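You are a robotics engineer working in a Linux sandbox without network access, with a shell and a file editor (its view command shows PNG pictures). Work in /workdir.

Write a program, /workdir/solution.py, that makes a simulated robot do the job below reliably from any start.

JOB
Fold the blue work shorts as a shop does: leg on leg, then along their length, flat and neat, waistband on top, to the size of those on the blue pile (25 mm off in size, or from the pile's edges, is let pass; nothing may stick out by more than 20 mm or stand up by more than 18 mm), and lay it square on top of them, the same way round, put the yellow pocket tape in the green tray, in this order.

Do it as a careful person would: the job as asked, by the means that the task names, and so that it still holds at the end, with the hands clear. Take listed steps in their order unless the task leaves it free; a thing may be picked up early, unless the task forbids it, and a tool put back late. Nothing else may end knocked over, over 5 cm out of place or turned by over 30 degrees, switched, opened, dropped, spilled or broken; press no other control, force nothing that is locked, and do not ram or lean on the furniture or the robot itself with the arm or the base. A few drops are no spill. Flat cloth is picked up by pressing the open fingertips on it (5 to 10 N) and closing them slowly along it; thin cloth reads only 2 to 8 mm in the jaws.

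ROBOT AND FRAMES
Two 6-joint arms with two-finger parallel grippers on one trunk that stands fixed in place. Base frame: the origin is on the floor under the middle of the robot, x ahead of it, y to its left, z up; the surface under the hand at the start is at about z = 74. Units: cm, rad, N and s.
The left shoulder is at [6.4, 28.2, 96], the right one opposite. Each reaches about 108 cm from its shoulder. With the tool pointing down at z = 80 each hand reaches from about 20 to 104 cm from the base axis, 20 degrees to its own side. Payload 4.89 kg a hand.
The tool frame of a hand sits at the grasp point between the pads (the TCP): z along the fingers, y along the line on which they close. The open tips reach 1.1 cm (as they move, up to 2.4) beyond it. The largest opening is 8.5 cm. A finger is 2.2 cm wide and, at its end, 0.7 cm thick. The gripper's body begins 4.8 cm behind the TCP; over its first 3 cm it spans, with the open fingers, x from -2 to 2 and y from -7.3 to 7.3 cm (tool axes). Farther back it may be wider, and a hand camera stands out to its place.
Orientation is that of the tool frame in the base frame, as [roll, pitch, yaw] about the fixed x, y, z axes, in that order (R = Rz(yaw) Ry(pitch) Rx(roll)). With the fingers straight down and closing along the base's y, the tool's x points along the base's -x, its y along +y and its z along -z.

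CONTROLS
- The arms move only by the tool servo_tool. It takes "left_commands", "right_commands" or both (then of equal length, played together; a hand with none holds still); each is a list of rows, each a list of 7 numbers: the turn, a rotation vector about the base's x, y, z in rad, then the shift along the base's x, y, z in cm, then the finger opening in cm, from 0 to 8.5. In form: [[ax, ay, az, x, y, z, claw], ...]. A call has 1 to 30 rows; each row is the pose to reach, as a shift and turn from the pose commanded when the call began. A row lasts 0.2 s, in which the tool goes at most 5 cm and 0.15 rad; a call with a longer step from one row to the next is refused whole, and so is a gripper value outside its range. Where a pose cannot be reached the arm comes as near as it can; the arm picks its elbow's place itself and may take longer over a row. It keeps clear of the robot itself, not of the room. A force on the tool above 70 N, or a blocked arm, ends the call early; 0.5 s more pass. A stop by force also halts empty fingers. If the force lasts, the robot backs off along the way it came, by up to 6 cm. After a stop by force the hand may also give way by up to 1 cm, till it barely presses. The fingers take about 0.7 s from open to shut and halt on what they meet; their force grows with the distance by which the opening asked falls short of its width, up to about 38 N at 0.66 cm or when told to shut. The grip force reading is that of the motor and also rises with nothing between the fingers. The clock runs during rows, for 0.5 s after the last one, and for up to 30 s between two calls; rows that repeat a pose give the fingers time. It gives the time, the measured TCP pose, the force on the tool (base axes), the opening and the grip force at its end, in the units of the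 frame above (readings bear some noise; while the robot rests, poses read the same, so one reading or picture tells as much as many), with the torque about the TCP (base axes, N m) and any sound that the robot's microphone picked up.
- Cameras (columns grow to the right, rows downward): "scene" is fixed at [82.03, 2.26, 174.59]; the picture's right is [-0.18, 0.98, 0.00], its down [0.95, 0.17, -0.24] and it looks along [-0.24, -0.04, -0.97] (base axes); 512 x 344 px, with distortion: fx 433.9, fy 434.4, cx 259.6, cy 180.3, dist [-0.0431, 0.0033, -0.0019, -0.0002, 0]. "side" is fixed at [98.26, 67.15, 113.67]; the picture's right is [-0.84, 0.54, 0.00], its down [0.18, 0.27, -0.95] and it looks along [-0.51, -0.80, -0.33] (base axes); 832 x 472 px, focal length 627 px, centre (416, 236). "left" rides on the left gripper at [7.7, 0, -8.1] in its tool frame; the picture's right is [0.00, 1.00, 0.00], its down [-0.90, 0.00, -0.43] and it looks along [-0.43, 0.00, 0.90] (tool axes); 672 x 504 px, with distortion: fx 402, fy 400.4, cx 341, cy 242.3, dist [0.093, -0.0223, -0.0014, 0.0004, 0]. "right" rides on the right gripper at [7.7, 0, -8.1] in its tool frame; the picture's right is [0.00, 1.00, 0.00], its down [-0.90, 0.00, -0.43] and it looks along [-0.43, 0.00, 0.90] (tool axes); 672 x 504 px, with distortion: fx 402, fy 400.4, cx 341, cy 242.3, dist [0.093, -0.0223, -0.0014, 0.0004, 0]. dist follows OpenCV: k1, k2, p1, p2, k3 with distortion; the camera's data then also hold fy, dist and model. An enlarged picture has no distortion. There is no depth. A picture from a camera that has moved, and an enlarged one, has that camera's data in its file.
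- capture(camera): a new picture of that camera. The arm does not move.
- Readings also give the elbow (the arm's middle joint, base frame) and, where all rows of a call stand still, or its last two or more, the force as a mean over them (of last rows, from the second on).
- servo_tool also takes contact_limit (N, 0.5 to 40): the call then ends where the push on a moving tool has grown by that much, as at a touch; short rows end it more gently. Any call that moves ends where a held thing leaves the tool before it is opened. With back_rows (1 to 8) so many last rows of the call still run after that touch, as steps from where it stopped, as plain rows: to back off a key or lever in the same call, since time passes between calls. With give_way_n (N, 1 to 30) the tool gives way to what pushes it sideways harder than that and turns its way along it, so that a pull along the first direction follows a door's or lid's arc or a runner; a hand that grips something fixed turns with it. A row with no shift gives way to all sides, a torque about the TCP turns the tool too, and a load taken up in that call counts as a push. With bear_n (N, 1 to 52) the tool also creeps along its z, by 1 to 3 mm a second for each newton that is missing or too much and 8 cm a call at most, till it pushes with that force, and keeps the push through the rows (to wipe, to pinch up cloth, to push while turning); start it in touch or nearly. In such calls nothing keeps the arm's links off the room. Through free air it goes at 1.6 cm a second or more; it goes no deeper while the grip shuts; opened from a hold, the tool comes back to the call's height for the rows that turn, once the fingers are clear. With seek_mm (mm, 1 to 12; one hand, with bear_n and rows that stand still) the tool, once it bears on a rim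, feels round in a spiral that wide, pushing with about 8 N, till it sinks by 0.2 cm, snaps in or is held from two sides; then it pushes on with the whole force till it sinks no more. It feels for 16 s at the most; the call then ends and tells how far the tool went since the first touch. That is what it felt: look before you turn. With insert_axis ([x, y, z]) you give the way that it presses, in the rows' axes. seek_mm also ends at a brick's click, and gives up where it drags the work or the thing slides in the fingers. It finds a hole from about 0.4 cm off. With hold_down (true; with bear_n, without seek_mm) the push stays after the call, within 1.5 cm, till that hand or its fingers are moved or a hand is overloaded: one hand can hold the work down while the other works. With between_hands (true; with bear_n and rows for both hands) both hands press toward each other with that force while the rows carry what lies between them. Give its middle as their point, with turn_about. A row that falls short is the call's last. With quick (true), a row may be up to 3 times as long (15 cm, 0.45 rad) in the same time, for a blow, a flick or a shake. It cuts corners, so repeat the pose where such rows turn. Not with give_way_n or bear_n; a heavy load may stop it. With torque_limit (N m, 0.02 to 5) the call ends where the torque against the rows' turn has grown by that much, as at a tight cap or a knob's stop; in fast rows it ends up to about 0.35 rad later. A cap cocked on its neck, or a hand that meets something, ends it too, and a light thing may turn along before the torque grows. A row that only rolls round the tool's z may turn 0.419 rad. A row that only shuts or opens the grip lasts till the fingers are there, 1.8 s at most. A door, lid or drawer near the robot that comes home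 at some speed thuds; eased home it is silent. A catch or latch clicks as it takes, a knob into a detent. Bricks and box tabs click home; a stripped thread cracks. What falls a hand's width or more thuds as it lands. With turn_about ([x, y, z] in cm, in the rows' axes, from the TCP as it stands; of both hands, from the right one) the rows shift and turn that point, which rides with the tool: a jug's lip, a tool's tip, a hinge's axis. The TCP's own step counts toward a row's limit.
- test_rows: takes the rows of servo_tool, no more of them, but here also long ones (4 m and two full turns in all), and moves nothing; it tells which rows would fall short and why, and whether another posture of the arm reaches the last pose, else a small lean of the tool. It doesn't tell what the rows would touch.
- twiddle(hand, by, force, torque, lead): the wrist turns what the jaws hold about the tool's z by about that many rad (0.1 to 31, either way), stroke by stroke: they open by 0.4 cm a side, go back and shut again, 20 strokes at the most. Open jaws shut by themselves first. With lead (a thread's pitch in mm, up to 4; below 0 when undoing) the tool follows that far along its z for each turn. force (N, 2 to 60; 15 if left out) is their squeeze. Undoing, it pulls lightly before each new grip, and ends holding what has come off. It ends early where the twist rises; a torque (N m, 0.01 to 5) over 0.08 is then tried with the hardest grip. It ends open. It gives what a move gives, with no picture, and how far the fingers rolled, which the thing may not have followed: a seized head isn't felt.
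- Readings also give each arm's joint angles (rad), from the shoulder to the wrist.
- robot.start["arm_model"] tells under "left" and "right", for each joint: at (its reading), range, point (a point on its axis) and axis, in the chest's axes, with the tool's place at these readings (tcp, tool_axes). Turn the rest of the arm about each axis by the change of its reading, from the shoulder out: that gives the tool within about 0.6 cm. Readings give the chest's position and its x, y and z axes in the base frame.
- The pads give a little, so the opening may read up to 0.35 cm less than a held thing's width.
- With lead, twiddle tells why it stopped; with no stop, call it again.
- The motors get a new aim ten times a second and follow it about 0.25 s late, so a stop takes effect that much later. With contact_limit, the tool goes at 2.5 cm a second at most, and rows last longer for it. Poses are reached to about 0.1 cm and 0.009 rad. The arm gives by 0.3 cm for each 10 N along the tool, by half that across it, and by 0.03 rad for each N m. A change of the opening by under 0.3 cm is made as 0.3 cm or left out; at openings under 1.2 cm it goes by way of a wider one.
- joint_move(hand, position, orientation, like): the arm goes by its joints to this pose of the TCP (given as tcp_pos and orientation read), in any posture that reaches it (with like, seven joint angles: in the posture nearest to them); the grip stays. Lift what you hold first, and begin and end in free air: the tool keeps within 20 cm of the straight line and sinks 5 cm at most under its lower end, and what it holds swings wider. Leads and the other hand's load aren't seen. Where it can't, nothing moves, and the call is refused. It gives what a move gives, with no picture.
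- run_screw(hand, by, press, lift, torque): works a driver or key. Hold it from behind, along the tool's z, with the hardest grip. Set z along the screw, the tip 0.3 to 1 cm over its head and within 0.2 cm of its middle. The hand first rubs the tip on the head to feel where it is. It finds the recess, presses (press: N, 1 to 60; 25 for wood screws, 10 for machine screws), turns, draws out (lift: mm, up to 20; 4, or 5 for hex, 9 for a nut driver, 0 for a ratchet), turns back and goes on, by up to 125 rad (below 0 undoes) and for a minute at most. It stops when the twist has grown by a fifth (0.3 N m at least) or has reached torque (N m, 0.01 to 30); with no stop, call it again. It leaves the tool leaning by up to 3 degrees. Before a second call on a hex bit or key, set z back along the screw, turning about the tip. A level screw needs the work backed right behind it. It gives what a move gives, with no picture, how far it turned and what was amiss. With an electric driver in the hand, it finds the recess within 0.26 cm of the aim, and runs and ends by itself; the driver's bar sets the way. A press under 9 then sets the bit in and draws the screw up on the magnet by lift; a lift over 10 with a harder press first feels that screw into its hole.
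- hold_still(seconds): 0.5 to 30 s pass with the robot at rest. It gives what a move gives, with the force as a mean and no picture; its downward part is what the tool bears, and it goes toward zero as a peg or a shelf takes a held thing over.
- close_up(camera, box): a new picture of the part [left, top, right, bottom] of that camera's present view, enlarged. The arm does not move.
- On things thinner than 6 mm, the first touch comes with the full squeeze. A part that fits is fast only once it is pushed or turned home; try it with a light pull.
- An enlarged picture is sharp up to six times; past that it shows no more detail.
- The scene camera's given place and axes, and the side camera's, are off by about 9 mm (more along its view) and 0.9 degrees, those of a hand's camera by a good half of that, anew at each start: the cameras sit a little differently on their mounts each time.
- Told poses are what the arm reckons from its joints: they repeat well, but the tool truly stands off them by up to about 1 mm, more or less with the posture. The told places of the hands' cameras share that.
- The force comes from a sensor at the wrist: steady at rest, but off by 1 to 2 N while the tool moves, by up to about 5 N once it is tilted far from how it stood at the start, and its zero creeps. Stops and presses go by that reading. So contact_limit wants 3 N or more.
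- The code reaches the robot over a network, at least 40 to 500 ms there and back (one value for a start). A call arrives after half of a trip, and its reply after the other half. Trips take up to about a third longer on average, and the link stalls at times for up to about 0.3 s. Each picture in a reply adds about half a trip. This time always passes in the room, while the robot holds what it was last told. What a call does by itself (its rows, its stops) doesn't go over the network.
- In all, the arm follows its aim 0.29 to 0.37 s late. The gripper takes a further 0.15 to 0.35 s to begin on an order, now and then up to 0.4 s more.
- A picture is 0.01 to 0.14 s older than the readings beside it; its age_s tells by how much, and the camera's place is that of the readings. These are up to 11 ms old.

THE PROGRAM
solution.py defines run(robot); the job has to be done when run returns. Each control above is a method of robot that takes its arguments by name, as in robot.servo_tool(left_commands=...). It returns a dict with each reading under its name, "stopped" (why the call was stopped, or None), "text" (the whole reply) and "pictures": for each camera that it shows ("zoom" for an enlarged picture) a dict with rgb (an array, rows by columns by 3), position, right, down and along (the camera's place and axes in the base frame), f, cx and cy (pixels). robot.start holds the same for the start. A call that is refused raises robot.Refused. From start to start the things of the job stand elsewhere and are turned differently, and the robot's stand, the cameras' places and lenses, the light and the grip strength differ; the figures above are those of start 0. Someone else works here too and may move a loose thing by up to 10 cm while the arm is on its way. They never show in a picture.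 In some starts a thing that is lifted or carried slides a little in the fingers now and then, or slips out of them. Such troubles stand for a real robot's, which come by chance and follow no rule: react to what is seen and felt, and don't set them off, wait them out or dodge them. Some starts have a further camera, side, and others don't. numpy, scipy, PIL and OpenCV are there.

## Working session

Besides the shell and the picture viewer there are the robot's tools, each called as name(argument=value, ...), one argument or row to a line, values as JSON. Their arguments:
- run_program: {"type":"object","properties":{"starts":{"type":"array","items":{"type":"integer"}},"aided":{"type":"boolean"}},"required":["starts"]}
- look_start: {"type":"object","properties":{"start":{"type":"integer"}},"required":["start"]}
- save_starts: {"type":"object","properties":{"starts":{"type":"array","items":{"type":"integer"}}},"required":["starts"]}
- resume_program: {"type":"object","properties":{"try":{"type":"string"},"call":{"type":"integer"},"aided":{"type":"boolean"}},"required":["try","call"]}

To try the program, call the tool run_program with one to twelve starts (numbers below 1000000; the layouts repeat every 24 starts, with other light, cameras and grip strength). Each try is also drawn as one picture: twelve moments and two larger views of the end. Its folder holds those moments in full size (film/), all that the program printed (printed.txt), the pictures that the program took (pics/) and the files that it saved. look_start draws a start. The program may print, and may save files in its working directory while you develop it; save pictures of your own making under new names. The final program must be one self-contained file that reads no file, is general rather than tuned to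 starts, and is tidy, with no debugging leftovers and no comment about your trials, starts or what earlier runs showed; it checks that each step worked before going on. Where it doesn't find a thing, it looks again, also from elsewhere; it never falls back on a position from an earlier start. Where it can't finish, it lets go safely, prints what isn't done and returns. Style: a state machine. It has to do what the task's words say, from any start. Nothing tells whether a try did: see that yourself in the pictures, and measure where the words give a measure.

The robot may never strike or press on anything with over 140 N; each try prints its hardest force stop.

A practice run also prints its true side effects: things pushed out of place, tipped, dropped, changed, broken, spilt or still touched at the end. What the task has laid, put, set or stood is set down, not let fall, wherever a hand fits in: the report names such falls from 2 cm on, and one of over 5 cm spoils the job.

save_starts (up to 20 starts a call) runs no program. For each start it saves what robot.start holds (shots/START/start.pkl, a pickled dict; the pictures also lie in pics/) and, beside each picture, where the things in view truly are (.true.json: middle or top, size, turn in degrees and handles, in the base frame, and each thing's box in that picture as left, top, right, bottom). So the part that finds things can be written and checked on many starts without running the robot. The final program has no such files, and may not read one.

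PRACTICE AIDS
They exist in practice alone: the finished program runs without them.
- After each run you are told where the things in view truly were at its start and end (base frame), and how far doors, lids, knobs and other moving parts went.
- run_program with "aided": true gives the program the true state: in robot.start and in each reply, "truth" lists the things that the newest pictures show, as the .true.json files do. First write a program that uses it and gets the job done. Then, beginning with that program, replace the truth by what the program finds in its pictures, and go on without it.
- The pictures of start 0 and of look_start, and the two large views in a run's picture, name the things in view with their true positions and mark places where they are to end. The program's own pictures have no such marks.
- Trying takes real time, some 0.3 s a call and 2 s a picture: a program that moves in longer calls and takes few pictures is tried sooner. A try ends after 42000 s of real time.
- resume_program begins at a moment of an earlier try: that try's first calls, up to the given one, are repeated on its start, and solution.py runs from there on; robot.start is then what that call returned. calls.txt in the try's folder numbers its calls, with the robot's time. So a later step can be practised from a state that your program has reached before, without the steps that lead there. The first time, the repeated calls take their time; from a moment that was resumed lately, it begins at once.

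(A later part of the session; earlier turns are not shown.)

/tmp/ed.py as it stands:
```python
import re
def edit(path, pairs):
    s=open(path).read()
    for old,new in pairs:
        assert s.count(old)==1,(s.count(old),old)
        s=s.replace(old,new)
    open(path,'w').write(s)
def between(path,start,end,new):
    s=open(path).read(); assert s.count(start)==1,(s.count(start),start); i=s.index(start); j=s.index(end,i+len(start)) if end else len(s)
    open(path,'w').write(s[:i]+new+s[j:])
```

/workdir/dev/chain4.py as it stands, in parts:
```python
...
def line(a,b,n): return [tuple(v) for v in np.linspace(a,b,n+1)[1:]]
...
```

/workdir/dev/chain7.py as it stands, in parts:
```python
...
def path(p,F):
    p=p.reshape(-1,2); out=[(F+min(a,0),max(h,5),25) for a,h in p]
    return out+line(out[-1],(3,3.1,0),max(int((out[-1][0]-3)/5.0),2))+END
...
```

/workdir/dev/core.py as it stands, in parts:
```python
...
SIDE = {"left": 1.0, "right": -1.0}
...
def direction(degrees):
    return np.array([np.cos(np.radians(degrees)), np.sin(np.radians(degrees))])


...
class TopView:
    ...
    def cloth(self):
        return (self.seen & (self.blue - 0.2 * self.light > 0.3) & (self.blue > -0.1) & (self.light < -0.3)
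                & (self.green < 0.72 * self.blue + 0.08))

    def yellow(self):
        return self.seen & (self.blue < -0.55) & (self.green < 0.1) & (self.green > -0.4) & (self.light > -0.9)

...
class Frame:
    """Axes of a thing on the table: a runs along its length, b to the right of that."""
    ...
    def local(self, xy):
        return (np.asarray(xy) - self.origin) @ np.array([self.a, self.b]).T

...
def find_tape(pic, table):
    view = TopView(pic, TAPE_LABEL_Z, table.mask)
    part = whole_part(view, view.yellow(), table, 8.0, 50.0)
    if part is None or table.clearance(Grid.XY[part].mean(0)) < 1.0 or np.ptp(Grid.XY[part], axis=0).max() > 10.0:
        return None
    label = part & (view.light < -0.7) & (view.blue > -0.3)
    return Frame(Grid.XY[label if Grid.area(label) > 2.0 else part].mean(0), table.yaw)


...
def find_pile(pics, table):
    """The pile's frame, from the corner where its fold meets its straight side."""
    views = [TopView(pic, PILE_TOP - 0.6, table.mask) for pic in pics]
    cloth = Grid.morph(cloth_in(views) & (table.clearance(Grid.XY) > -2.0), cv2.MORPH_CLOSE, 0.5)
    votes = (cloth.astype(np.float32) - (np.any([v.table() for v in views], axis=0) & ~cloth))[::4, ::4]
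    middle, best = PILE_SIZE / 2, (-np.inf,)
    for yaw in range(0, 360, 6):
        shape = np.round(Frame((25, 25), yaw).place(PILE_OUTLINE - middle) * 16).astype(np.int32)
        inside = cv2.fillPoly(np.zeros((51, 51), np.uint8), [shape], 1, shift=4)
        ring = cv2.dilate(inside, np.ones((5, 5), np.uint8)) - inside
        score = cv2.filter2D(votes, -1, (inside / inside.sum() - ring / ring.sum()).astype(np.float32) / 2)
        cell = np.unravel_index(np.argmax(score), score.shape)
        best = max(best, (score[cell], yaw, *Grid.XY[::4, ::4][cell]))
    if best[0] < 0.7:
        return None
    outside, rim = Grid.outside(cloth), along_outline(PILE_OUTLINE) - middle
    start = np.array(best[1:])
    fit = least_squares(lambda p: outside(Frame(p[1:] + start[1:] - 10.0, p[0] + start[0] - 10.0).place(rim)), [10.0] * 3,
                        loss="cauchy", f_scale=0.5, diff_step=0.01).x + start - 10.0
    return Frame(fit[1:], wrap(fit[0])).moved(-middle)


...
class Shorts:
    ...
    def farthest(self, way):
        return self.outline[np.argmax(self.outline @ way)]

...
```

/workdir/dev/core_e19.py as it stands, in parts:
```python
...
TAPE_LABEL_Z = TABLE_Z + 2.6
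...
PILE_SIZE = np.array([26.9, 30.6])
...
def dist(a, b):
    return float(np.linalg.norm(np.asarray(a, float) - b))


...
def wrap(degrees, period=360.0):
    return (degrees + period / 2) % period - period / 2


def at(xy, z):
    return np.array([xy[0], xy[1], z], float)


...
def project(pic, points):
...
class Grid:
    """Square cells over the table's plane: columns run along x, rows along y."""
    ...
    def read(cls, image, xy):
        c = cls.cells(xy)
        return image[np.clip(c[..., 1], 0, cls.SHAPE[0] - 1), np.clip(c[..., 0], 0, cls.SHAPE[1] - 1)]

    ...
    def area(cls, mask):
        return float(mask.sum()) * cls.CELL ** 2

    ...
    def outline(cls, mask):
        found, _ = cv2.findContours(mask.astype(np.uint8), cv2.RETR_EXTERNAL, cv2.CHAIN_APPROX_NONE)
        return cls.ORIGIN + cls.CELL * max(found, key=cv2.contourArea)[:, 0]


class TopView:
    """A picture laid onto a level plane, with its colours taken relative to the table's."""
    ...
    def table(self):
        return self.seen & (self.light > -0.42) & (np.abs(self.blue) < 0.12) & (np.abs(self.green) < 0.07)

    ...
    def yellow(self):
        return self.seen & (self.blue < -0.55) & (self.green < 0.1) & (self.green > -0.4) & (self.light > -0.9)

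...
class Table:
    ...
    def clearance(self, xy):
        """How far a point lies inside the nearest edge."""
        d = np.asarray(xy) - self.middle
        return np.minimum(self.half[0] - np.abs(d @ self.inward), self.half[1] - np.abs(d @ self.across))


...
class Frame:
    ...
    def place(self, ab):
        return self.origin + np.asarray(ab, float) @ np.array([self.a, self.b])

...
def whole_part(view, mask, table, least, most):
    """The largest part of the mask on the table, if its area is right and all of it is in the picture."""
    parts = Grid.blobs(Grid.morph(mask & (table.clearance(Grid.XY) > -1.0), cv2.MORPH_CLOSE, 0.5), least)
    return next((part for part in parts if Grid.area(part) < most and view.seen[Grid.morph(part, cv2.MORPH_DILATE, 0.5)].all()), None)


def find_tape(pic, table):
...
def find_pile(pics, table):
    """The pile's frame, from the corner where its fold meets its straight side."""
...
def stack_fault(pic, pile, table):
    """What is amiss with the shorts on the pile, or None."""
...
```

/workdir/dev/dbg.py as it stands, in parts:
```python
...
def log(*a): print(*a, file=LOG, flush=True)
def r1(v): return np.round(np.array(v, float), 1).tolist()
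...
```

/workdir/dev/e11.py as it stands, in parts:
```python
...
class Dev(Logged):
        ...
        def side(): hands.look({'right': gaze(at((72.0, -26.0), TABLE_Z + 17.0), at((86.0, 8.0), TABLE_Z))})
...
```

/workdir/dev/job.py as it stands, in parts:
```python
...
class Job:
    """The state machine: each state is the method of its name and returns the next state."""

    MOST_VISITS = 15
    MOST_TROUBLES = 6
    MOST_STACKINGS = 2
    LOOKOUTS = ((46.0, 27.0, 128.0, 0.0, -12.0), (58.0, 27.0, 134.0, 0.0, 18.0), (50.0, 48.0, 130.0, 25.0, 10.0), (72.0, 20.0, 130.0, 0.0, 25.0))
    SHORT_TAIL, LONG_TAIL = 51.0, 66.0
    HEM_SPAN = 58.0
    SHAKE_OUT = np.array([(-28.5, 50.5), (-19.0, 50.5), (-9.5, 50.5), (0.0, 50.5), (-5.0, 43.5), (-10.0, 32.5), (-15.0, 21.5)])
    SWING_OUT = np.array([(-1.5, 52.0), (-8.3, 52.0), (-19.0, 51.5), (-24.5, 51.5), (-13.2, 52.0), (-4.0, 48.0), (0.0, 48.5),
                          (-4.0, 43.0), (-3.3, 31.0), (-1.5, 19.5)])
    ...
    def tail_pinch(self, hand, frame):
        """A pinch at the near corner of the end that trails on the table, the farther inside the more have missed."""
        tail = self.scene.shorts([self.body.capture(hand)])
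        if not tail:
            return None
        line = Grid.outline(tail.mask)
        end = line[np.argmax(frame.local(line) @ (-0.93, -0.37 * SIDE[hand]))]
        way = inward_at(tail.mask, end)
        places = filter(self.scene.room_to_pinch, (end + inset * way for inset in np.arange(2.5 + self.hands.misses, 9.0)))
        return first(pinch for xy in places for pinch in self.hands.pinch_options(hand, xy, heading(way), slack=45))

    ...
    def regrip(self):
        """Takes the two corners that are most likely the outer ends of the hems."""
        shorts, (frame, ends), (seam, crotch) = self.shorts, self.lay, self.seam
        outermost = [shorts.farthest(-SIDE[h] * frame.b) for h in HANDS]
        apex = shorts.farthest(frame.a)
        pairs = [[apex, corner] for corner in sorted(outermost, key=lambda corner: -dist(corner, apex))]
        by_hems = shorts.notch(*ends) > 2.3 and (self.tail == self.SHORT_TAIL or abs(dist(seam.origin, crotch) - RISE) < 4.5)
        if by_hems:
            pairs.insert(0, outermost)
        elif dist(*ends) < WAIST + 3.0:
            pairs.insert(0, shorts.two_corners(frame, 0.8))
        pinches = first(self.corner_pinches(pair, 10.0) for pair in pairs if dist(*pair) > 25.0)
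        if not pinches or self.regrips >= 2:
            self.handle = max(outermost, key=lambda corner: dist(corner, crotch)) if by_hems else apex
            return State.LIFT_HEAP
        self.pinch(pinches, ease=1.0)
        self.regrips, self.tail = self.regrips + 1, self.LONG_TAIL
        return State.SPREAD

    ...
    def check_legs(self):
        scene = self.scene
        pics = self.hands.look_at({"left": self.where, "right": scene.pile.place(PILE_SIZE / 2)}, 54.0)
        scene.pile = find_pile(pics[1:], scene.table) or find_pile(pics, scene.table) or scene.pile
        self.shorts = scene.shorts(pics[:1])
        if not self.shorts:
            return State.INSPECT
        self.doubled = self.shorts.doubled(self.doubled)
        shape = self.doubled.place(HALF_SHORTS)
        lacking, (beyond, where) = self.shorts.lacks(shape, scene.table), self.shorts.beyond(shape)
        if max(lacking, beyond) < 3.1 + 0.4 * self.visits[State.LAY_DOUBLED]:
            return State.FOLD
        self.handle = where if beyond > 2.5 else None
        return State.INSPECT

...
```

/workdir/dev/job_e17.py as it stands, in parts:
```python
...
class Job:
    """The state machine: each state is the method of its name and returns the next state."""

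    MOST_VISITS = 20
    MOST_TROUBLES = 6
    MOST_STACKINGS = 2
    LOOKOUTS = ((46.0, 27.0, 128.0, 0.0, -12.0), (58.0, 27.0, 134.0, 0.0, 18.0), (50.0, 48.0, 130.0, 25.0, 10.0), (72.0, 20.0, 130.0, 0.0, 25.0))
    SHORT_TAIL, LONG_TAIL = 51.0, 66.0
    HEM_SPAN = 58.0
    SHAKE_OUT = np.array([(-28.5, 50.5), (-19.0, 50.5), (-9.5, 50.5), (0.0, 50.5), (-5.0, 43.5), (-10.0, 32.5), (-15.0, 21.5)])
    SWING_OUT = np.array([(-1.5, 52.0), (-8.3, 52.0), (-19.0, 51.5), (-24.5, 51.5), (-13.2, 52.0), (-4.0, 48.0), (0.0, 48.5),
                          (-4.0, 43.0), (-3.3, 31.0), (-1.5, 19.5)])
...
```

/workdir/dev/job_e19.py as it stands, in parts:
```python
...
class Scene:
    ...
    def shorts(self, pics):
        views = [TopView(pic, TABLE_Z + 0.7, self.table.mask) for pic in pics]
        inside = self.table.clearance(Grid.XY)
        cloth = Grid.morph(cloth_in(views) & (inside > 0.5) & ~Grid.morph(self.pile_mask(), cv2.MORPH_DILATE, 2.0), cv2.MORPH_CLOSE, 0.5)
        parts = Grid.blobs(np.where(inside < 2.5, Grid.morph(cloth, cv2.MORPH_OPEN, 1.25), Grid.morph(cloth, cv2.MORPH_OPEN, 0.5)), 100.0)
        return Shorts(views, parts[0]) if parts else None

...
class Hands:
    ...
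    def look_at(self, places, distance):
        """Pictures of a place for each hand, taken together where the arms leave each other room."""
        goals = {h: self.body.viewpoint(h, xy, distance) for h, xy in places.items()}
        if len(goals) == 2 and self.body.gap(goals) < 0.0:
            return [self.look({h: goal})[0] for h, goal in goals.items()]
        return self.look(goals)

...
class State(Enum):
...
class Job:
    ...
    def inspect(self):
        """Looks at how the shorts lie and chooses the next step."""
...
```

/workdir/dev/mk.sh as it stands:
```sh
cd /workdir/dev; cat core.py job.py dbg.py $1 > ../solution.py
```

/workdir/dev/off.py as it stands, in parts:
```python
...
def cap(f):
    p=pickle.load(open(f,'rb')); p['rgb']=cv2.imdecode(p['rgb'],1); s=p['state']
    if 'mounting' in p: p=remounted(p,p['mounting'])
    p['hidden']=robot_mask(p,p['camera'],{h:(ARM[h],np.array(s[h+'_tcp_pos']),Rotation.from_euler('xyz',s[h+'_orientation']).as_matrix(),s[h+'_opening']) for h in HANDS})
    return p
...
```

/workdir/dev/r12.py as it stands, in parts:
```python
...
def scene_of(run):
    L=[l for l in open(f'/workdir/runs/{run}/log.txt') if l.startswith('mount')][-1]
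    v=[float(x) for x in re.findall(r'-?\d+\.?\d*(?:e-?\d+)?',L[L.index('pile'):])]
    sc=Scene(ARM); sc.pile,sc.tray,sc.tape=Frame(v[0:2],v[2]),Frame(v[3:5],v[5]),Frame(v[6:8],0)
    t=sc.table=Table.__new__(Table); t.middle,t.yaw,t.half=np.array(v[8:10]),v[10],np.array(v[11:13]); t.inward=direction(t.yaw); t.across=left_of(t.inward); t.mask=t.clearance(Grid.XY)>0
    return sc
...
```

View /tmp/a.png

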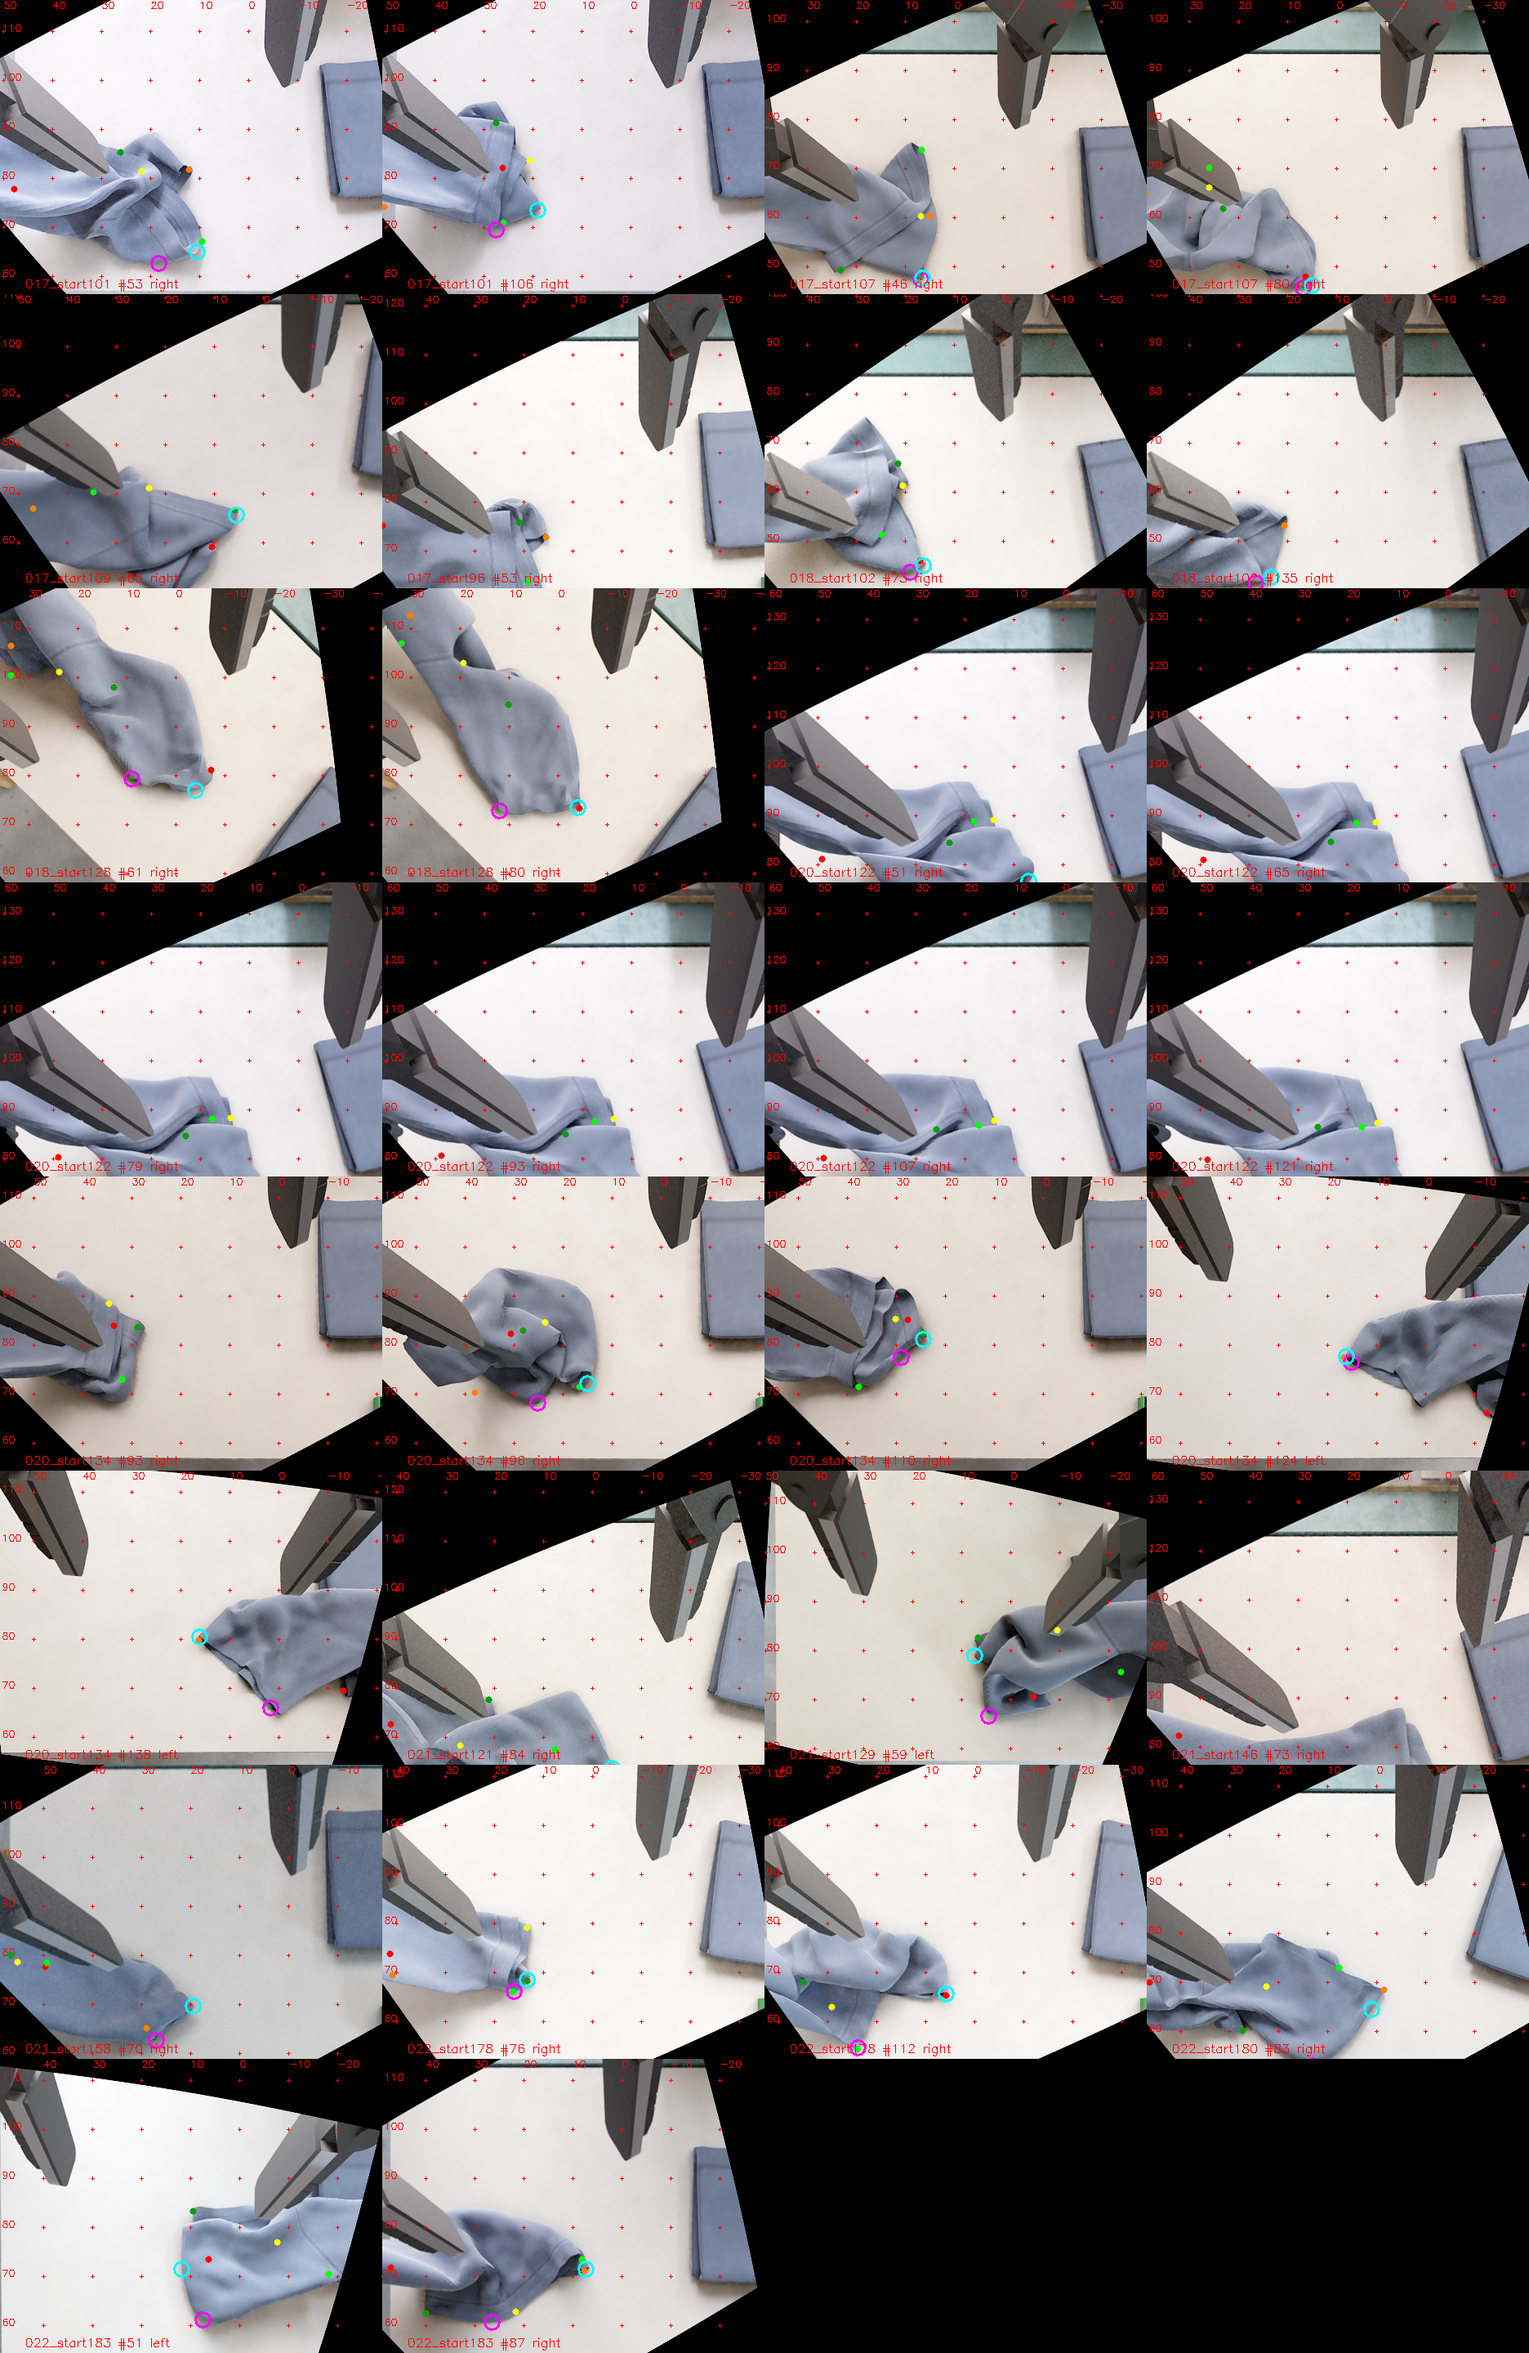

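```bash
cd /workdir/dev; cat > s32.py <<'EOF'
from r12 import *
run='022_start170'; sc=scene_of(run); print(sc.table.middle,sc.table.half)
ims=[]
for n in (45,58,61,48):
    p=cap(f'/workdir/runs/{run}/cap{n:03d}.pkl'); t=find_tape(p,sc.table); print(n,t and (t.origin,sc.table.clearance(t.origin)))
    v=TopView(p,TAPE_LABEL_Z,sc.table.mask); m=v.yellow()&(sc.table.clearance(Grid.XY)>-1)
    if m.any(): print(Grid.area(m),np.median(v.blue[m]),np.median(v.green[m]),np.median(v.light[m]),np.ptp(Grid.XY[m],axis=0))
    im=p['rgb'][...,::-1].copy()
    if t: cv2.circle(im,tuple(int(x) for x in project(p,at(t.origin,TAPE_LABEL_Z))[0]),22,(255,0,255),1)
    ims.append(im)
cv2.imwrite('/tmp/a.png',np.vstack([np.hstack(ims[:2]),np.hstack(ims[2:])]))
EOF
python3 s32.py
```

```text
[93.   3.8] [30.8 55.2]
45 None
58 None
61 None
48 None
```

View /tmp/a.png

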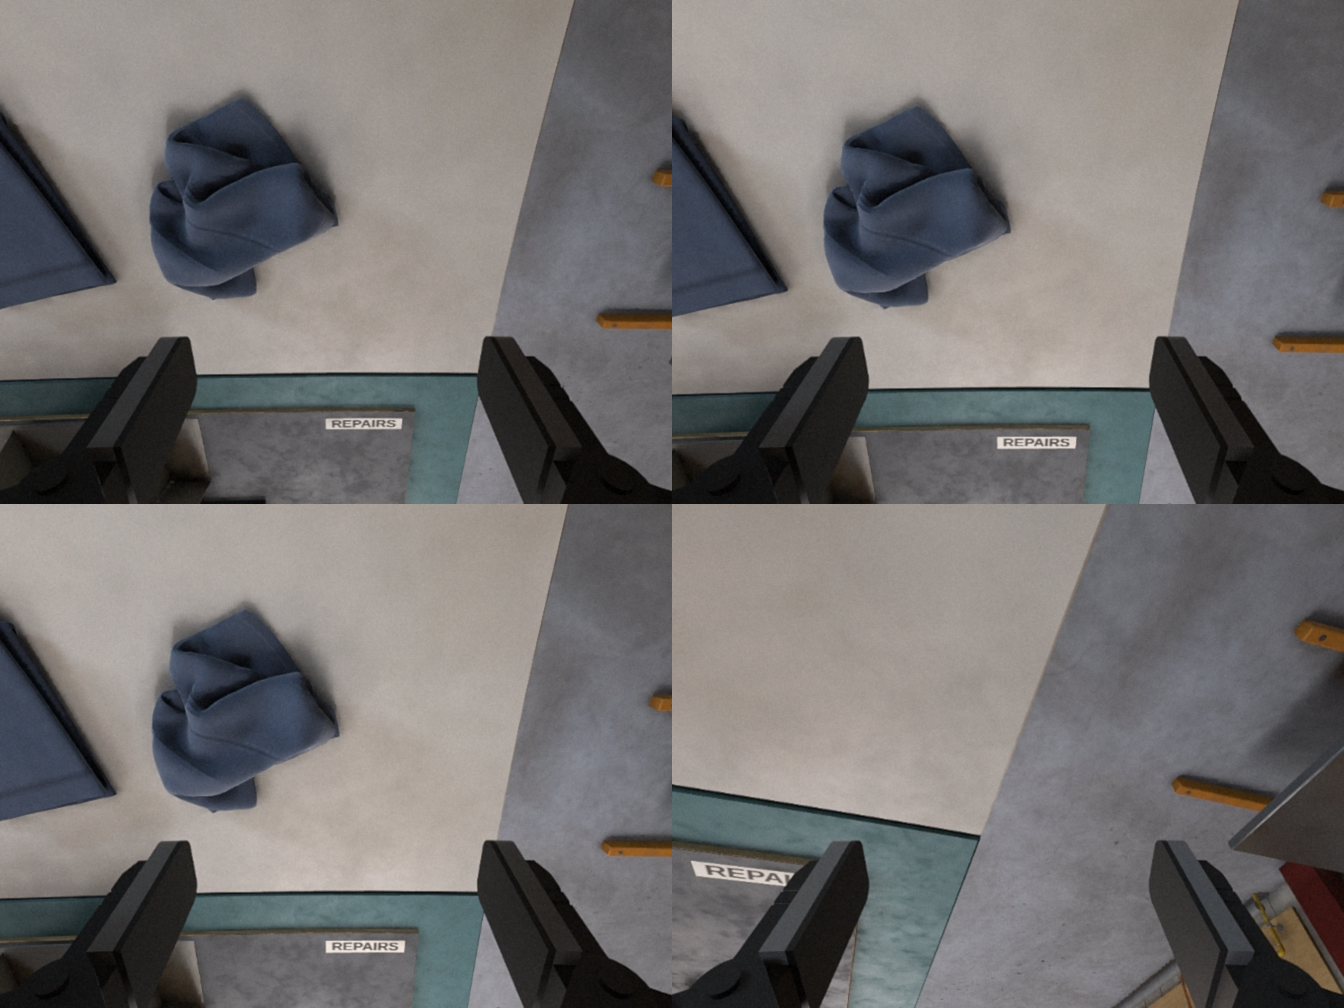

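```bash
cd /workdir/dev; sed -i 's/for n in (45,58,61,48)/for n in (46,59,62,54)/' s32.py; python3 s32.py
```

```text
[93.   3.8] [30.8 55.2]
46 (array([108.1,  57.6]), np.float64(1.358559863559229))
10.75 -1.1209184 -0.3720448 -0.33076453 [2.2 4.2]
59 (array([107.6,  57.6]), np.float64(1.3386331993791671))
11.0 -1.1299517 -0.3712852 -0.28657174 [2.2 4.2]
62 (array([107.6,  57.6]), np.float64(1.3162503723936183))
11.0 -1.116481 -0.3712709 -0.29559922 [2.2 4.2]
54 (array([ 68.8, -44.9]), np.float64(6.424071762058901))
20.8125 -1.2287583 -0.18995953 -0.23036337 [5. 6.]
```

View /tmp/a.png

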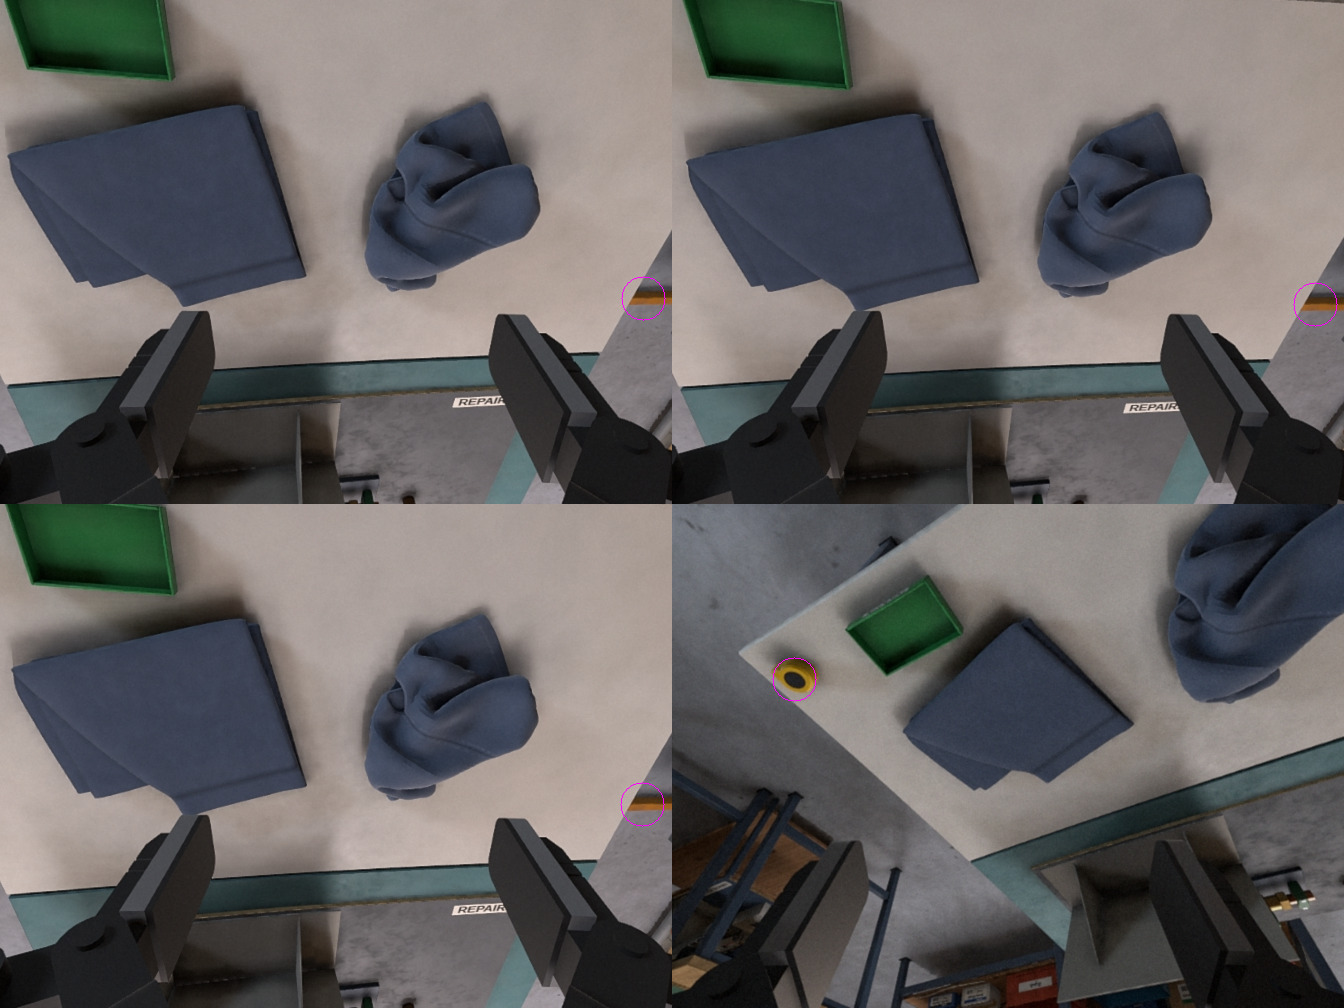

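```bash
cd /workdir/dev; cat > s33.py <<'EOF'
from r12 import *
import os
R=[]
for d in sorted(sum([glob.glob(f'/workdir/runs/{r}_*') for r in sys.argv[1].split(',')],[])):
    run=os.path.basename(d)
    try: sc=scene_of(run)
    except Exception: continue
    L=open(d+'/log.txt').read()
    for n,c,tag in re.findall(r'#(\d+) capture (left|right) (\w+)',L):
        if tag in ('TAKE_TAIL','CHECK_LEGS','CHECK_STACK'): continue
        p=cap(f'{d}/cap{int(n):03d}.pkl'); view=TopView(p,TAPE_LABEL_Z,sc.table.mask); part=whole_part(view,view.yellow(),sc.table,8.,50.)
        if part is None: continue
        tr=[t for t in p['truth'] or [] if t['name'].startswith('yellow')]; c=Grid.XY[part].mean(0); m=part&view.yellow()
        wh=sorted(cv2.minAreaRect(Grid.outline(part).astype(np.float32))[1]); ok=bool(tr) and dist(tr[0]['centre'][:2],c)<3
        R.append((ok,Grid.area(part),*wh,np.median(view.green[m]),sc.table.clearance(c),Grid.area(part&(view.light<-0.7)&(view.blue>-0.3))))
        if not ok: print(run,n,tag,np.round(c,1),np.round(R[-1][1:],2).tolist())
R=np.array(R); np.set_printoptions(precision=2); print(len(R)); print(np.percentile(R[R[:,0]>0,1:],[0,2,50,98,100],axis=0))
EOF
(python3 s33.py 022,021 > /tmp/f1.txt 2>&1 & python3 s33.py 020,018,017 > /tmp/f2.txt 2>&1; wait); cat /tmp/f1.txt /tmp/f2.txt
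```

```text
022_start170 46 INSPECT [108.1  57.6] [10.94, 2.25, 4.25, -0.37, 1.36, 0.0]
022_start170 59 INSPECT [107.6  57.6] [11.06, 2.25, 4.25, -0.37, 1.34, 0.0]
022_start170 62 INSPECT [107.6  57.6] [11.19, 2.25, 4.25, -0.37, 1.32, 0.0]
112
[[18.31  4.25  4.5  -0.21  4.79  3.31]
 [18.75  4.5   4.5  -0.2   4.81  3.38]
 [20.69  4.75  5.06 -0.18  6.46  4.31]
 [24.49  5.11  5.84 -0.17 18.25  4.94]
 [25.88  5.3   6.4  -0.16 18.76  5.12]]
131
[[17.38  4.25  4.5  -0.2   5.25  0.  ]
 [18.04  4.25  4.62 -0.2   5.67  2.69]
 [20.5   4.73  5.   -0.19  7.88  4.25]
 [28.26  5.25  7.   -0.17 21.57  5.  ]
 [41.25  5.3  12.02 -0.17 21.74  5.56]]
```

```bash
cd /workdir/runs/022_start190; ls | grep -v '^cap' ; ls pics | head -12; ls film; head -c 1500 calls.txt; echo; cat pics/$(ls pics | grep json | sed -n 8p) | head -c 1200; echo; ls pics | wc -l
```

```text
calls.txt
film
film.png
log.txt
pics
printed.txt
solution.py
000_left.json
000_left.png
000_right.json
000_right.png
000_scene.json
000_scene.png
000_side.json
000_side.png
002_left.json
002_left.png
003_right.json
003_right.png
00_0s.png
01_25s.png
02_37s.png
03_50s.png
04_75s.png
05_97s.png
06_118s.png
07_137s.png
08_160s.png
09_171s.png
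10_192s.png
11_218s.png
1 1.9 s servo_tool
2 2.0 s capture
3 2.2 s capture
4 3.6 s servo_tool
5 3.7 s capture
6 4.0 s capture
7 9.2 s servo_tool
8 9.2 s capture
9 9.5 s capture
10 11.9 s servo_tool
11 12.0 s capture
12 12.2 s capture
13 18.1 s servo_tool
14 18.2 s capture
15 20.5 s servo_tool
16 23.0 s servo_tool
17 24.5 s servo_tool
18 24.6 s capture
19 24.8 s capture
20 26.7 s servo_tool
21 26.8 s capture
22 28.7 s servo_tool
23 31.2 s servo_tool
24 33.7 s servo_tool
25 37.4 s servo_tool
26 39.1 s servo_tool
27 41.0 s servo_tool
28 43.7 s servo_tool
29 43.8 s capture
30 45.7 s servo_tool
31 48.2 s servo_tool
32 49.9 s servo_tool
33 52.8 s servo_tool
34 54.4 s servo_tool
35 56.3 s servo_tool
36 58.9 s servo_tool
37 59.0 s capture
38 59.2 s capture
39 62.5 s servo_tool
40 65.7 s servo_tool
41 67.4 s servo_tool
42 74.6 s servo_tool
43 76.8 s servo_tool
44 76.9 s capture
45 79.5 s servo_tool
46 82.8 s servo_tool
47 83.9 s servo_tool
48 87.8 s servo_tool
49 90.8 s servo_tool
50 95.0 s servo_tool
51 97.1 s servo_tool
52 99.1 s servo_tool
53 99.2 s capture
54 99.5 s capture
55 103.4 s servo_tool
56 106.7 s servo_tool
57 108.0 s servo_tool
58 111.6 s servo_tool
59 113.8 s servo_tool
60 118.0 s servo_tool
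61 120.1 s servo_tool
62 122.5 s servo_tool
63 122.6 s capture
64 122.8 s capture
65 127.3 s servo_tool
66 131.4 s servo_tool
67 132.5 s servo_tool
68 136.4 s servo_tool
69 136.5 s capture
70 136.7 s capture
71 141.4 s servo_tool
72 141.5 s capture
73 141.7 s capture
74 147.1 s servo_tool
75 149.0 s servo
{"position": [48.18, -26.96, 139.57], "right": [-0.0002, 1.0, -0.0001], "down": [0.7285, 0.0002, 0.685], "along": [0.685, -0.0, -0.7285], "f": 402.0, "cx": 341.0, "cy": 242.3, "fy": 400.4, "dist": [0.093, -0.0223, -0.0014, 0.0004, 0], "model": "radial", "age_s": 0.031}
80
```

```bash
cd /workdir/dev; python3 - <<'EOF'
exec(open('/tmp/ed.py').read())
edit('core.py',[
("    votes = (cloth.astype(np.float32) - (np.any([v.table() for v in views], axis=0) & ~cloth))[::4, ::4]\n",
 "    votes = np.where(cloth, 1.0, -1.0 * np.any([v.seen for v in views], axis=0)).astype(np.float32)[::4, ::4]\n"),
("    if best[0] < 0.7:\n","    if best[0] < 0.76:\n"),
("(self.green > -0.4) & (self.light > -0.9)","(self.green > -0.31) & (self.light > -0.9)"),
("view.yellow(), table, 8.0, 50.0)","view.yellow(), table, 12.0, 50.0)"),
])
edit('job.py',[
("MOST_VISITS = 15","MOST_VISITS = 20"),
("""        if max(lacking, beyond) < 3.1 + 0.4""","""        if max(lacking - 1.0, beyond) < 3.1 + 0.4"""),
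("if not pinches or self.regrips >= 2:","if not pinches or self.regrips >= (2 if by_hems else 3):"),
("""        \"\"\"A pinch at the near corner of the end that trails on the table, the farther inside the more have missed.\"\"\"
""","""        \"\"\"A pinch at a corner of the end that trails on the table, the farther inside the more have missed.

        Shorts that hang at full length end in a corner; a shorter bundle has its leg at the near side.
        \"\"\"
"""),
("""        line = Grid.outline(tail.mask)
        end = line[np.argmax(frame.local(line) @ (-0.93, -0.37 * SIDE[hand]))]
""","""        end = tail.farthest(direction(frame.yaw + SIDE[hand] * (105.0 if self.tail == self.LONG_TAIL else 158.3)))
"""),
])
EOF
python3 - <<'EOF'
import sys; sys.path.insert(0,'/workdir/dev')
from core import *
f=Frame((0,0),20.)
for s in (1,-1): print(f.local(direction(20+s*158.3)), f.local(direction(20+s*105)), (-0.93,-0.37*s))
EOF
(python3 s33.py 022,021 > /tmp/f1.txt 2>&1 & python3 s33.py 020,018,017 > /tmp/f2.txt 2>&1; wait); cat /tmp/f1.txt /tmp/f2.txt
```

```text
[-0.92913257 -0.36974676] [-0.25881905 -0.96592583] (-0.93, -0.37)
[-0.92913257  0.36974676] [-0.25881905  0.96592583] (-0.93, 0.37)
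109
[[18.31  4.25  4.5  -0.21  4.79  3.31]
 [18.75  4.5   4.5  -0.2   4.81  3.38]
 [20.69  4.75  5.06 -0.18  6.46  4.31]
 [24.49  5.11  5.84 -0.17 18.25  4.94]
 [25.88  5.3   6.4  -0.16 18.76  5.12]]
131
[[17.38  4.25  4.5  -0.2   5.25  0.  ]
 [18.04  4.25  4.62 -0.2   5.67  2.69]
 [20.5   4.73  5.   -0.19  7.88  4.25]
 [28.26  5.25  7.   -0.17 21.57  5.  ]
 [41.25  5.3  12.02 -0.17 21.74  5.56]]
```

```bash
cd /workdir/dev; cat > p20.py <<'EOF'
class Dev(Logged):
    def step(s, state):
        if state is State.PARK_TAPE and s.visits[State.PARK_TAPE] == 1:
            sc = s.scene; T = {}
            def note():
                for t in s.spy.truth or []:
                    if 'centre' in t: T[t['name'] + (str(t['centre'][2]) if t['name'].startswith('folded') else '')] = t
            note(); first_pile = sc.pile
            s.tag('INSPECT'); nxt = s.inspect(); note()
            s.tag('CHECK_LEGS'); pics = s.hands.look_at({'right': sc.pile.place(PILE_SIZE / 2)}, 54.0); note()
            p = find_pile(pics, sc.table); fault = stack_fault(pics[0], p or sc.pile, sc.table)
            P = T.get('folded blue work shorts76.4')
            e = lambda f: '%s %.0f' % (r1(f.local(P['centre'][:2])), wrap(f.yaw - P['yaw'] - 90)) if P and f else None
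            g = lambda f, n: '%.1f' % dist(f.origin, T[n]['centre'][:2]) if n in T else '?'
            print('L', s.layout, nxt.name, 'pile', e(first_pile), '|', e(p), fault, 'tape', g(sc.tape, 'yellow pocket tape'), 'tray', g(sc.tray, 'green tray'), 'table', r1(sc.table.middle), r1(sc.table.half), '%.1f' % sc.table.yaw,
                  'heap %.0f' % s.shorts.area, r1(s.shorts.middle - T['blue work shorts']['centre'][:2]), 'cal', len(s.body.mounting))
            s.undone = []; return State.DONE
        return super().step(state)
def run(robot): Dev(robot).run()
EOF
sh mk.sh p20.py
```

```text
(no output)
```

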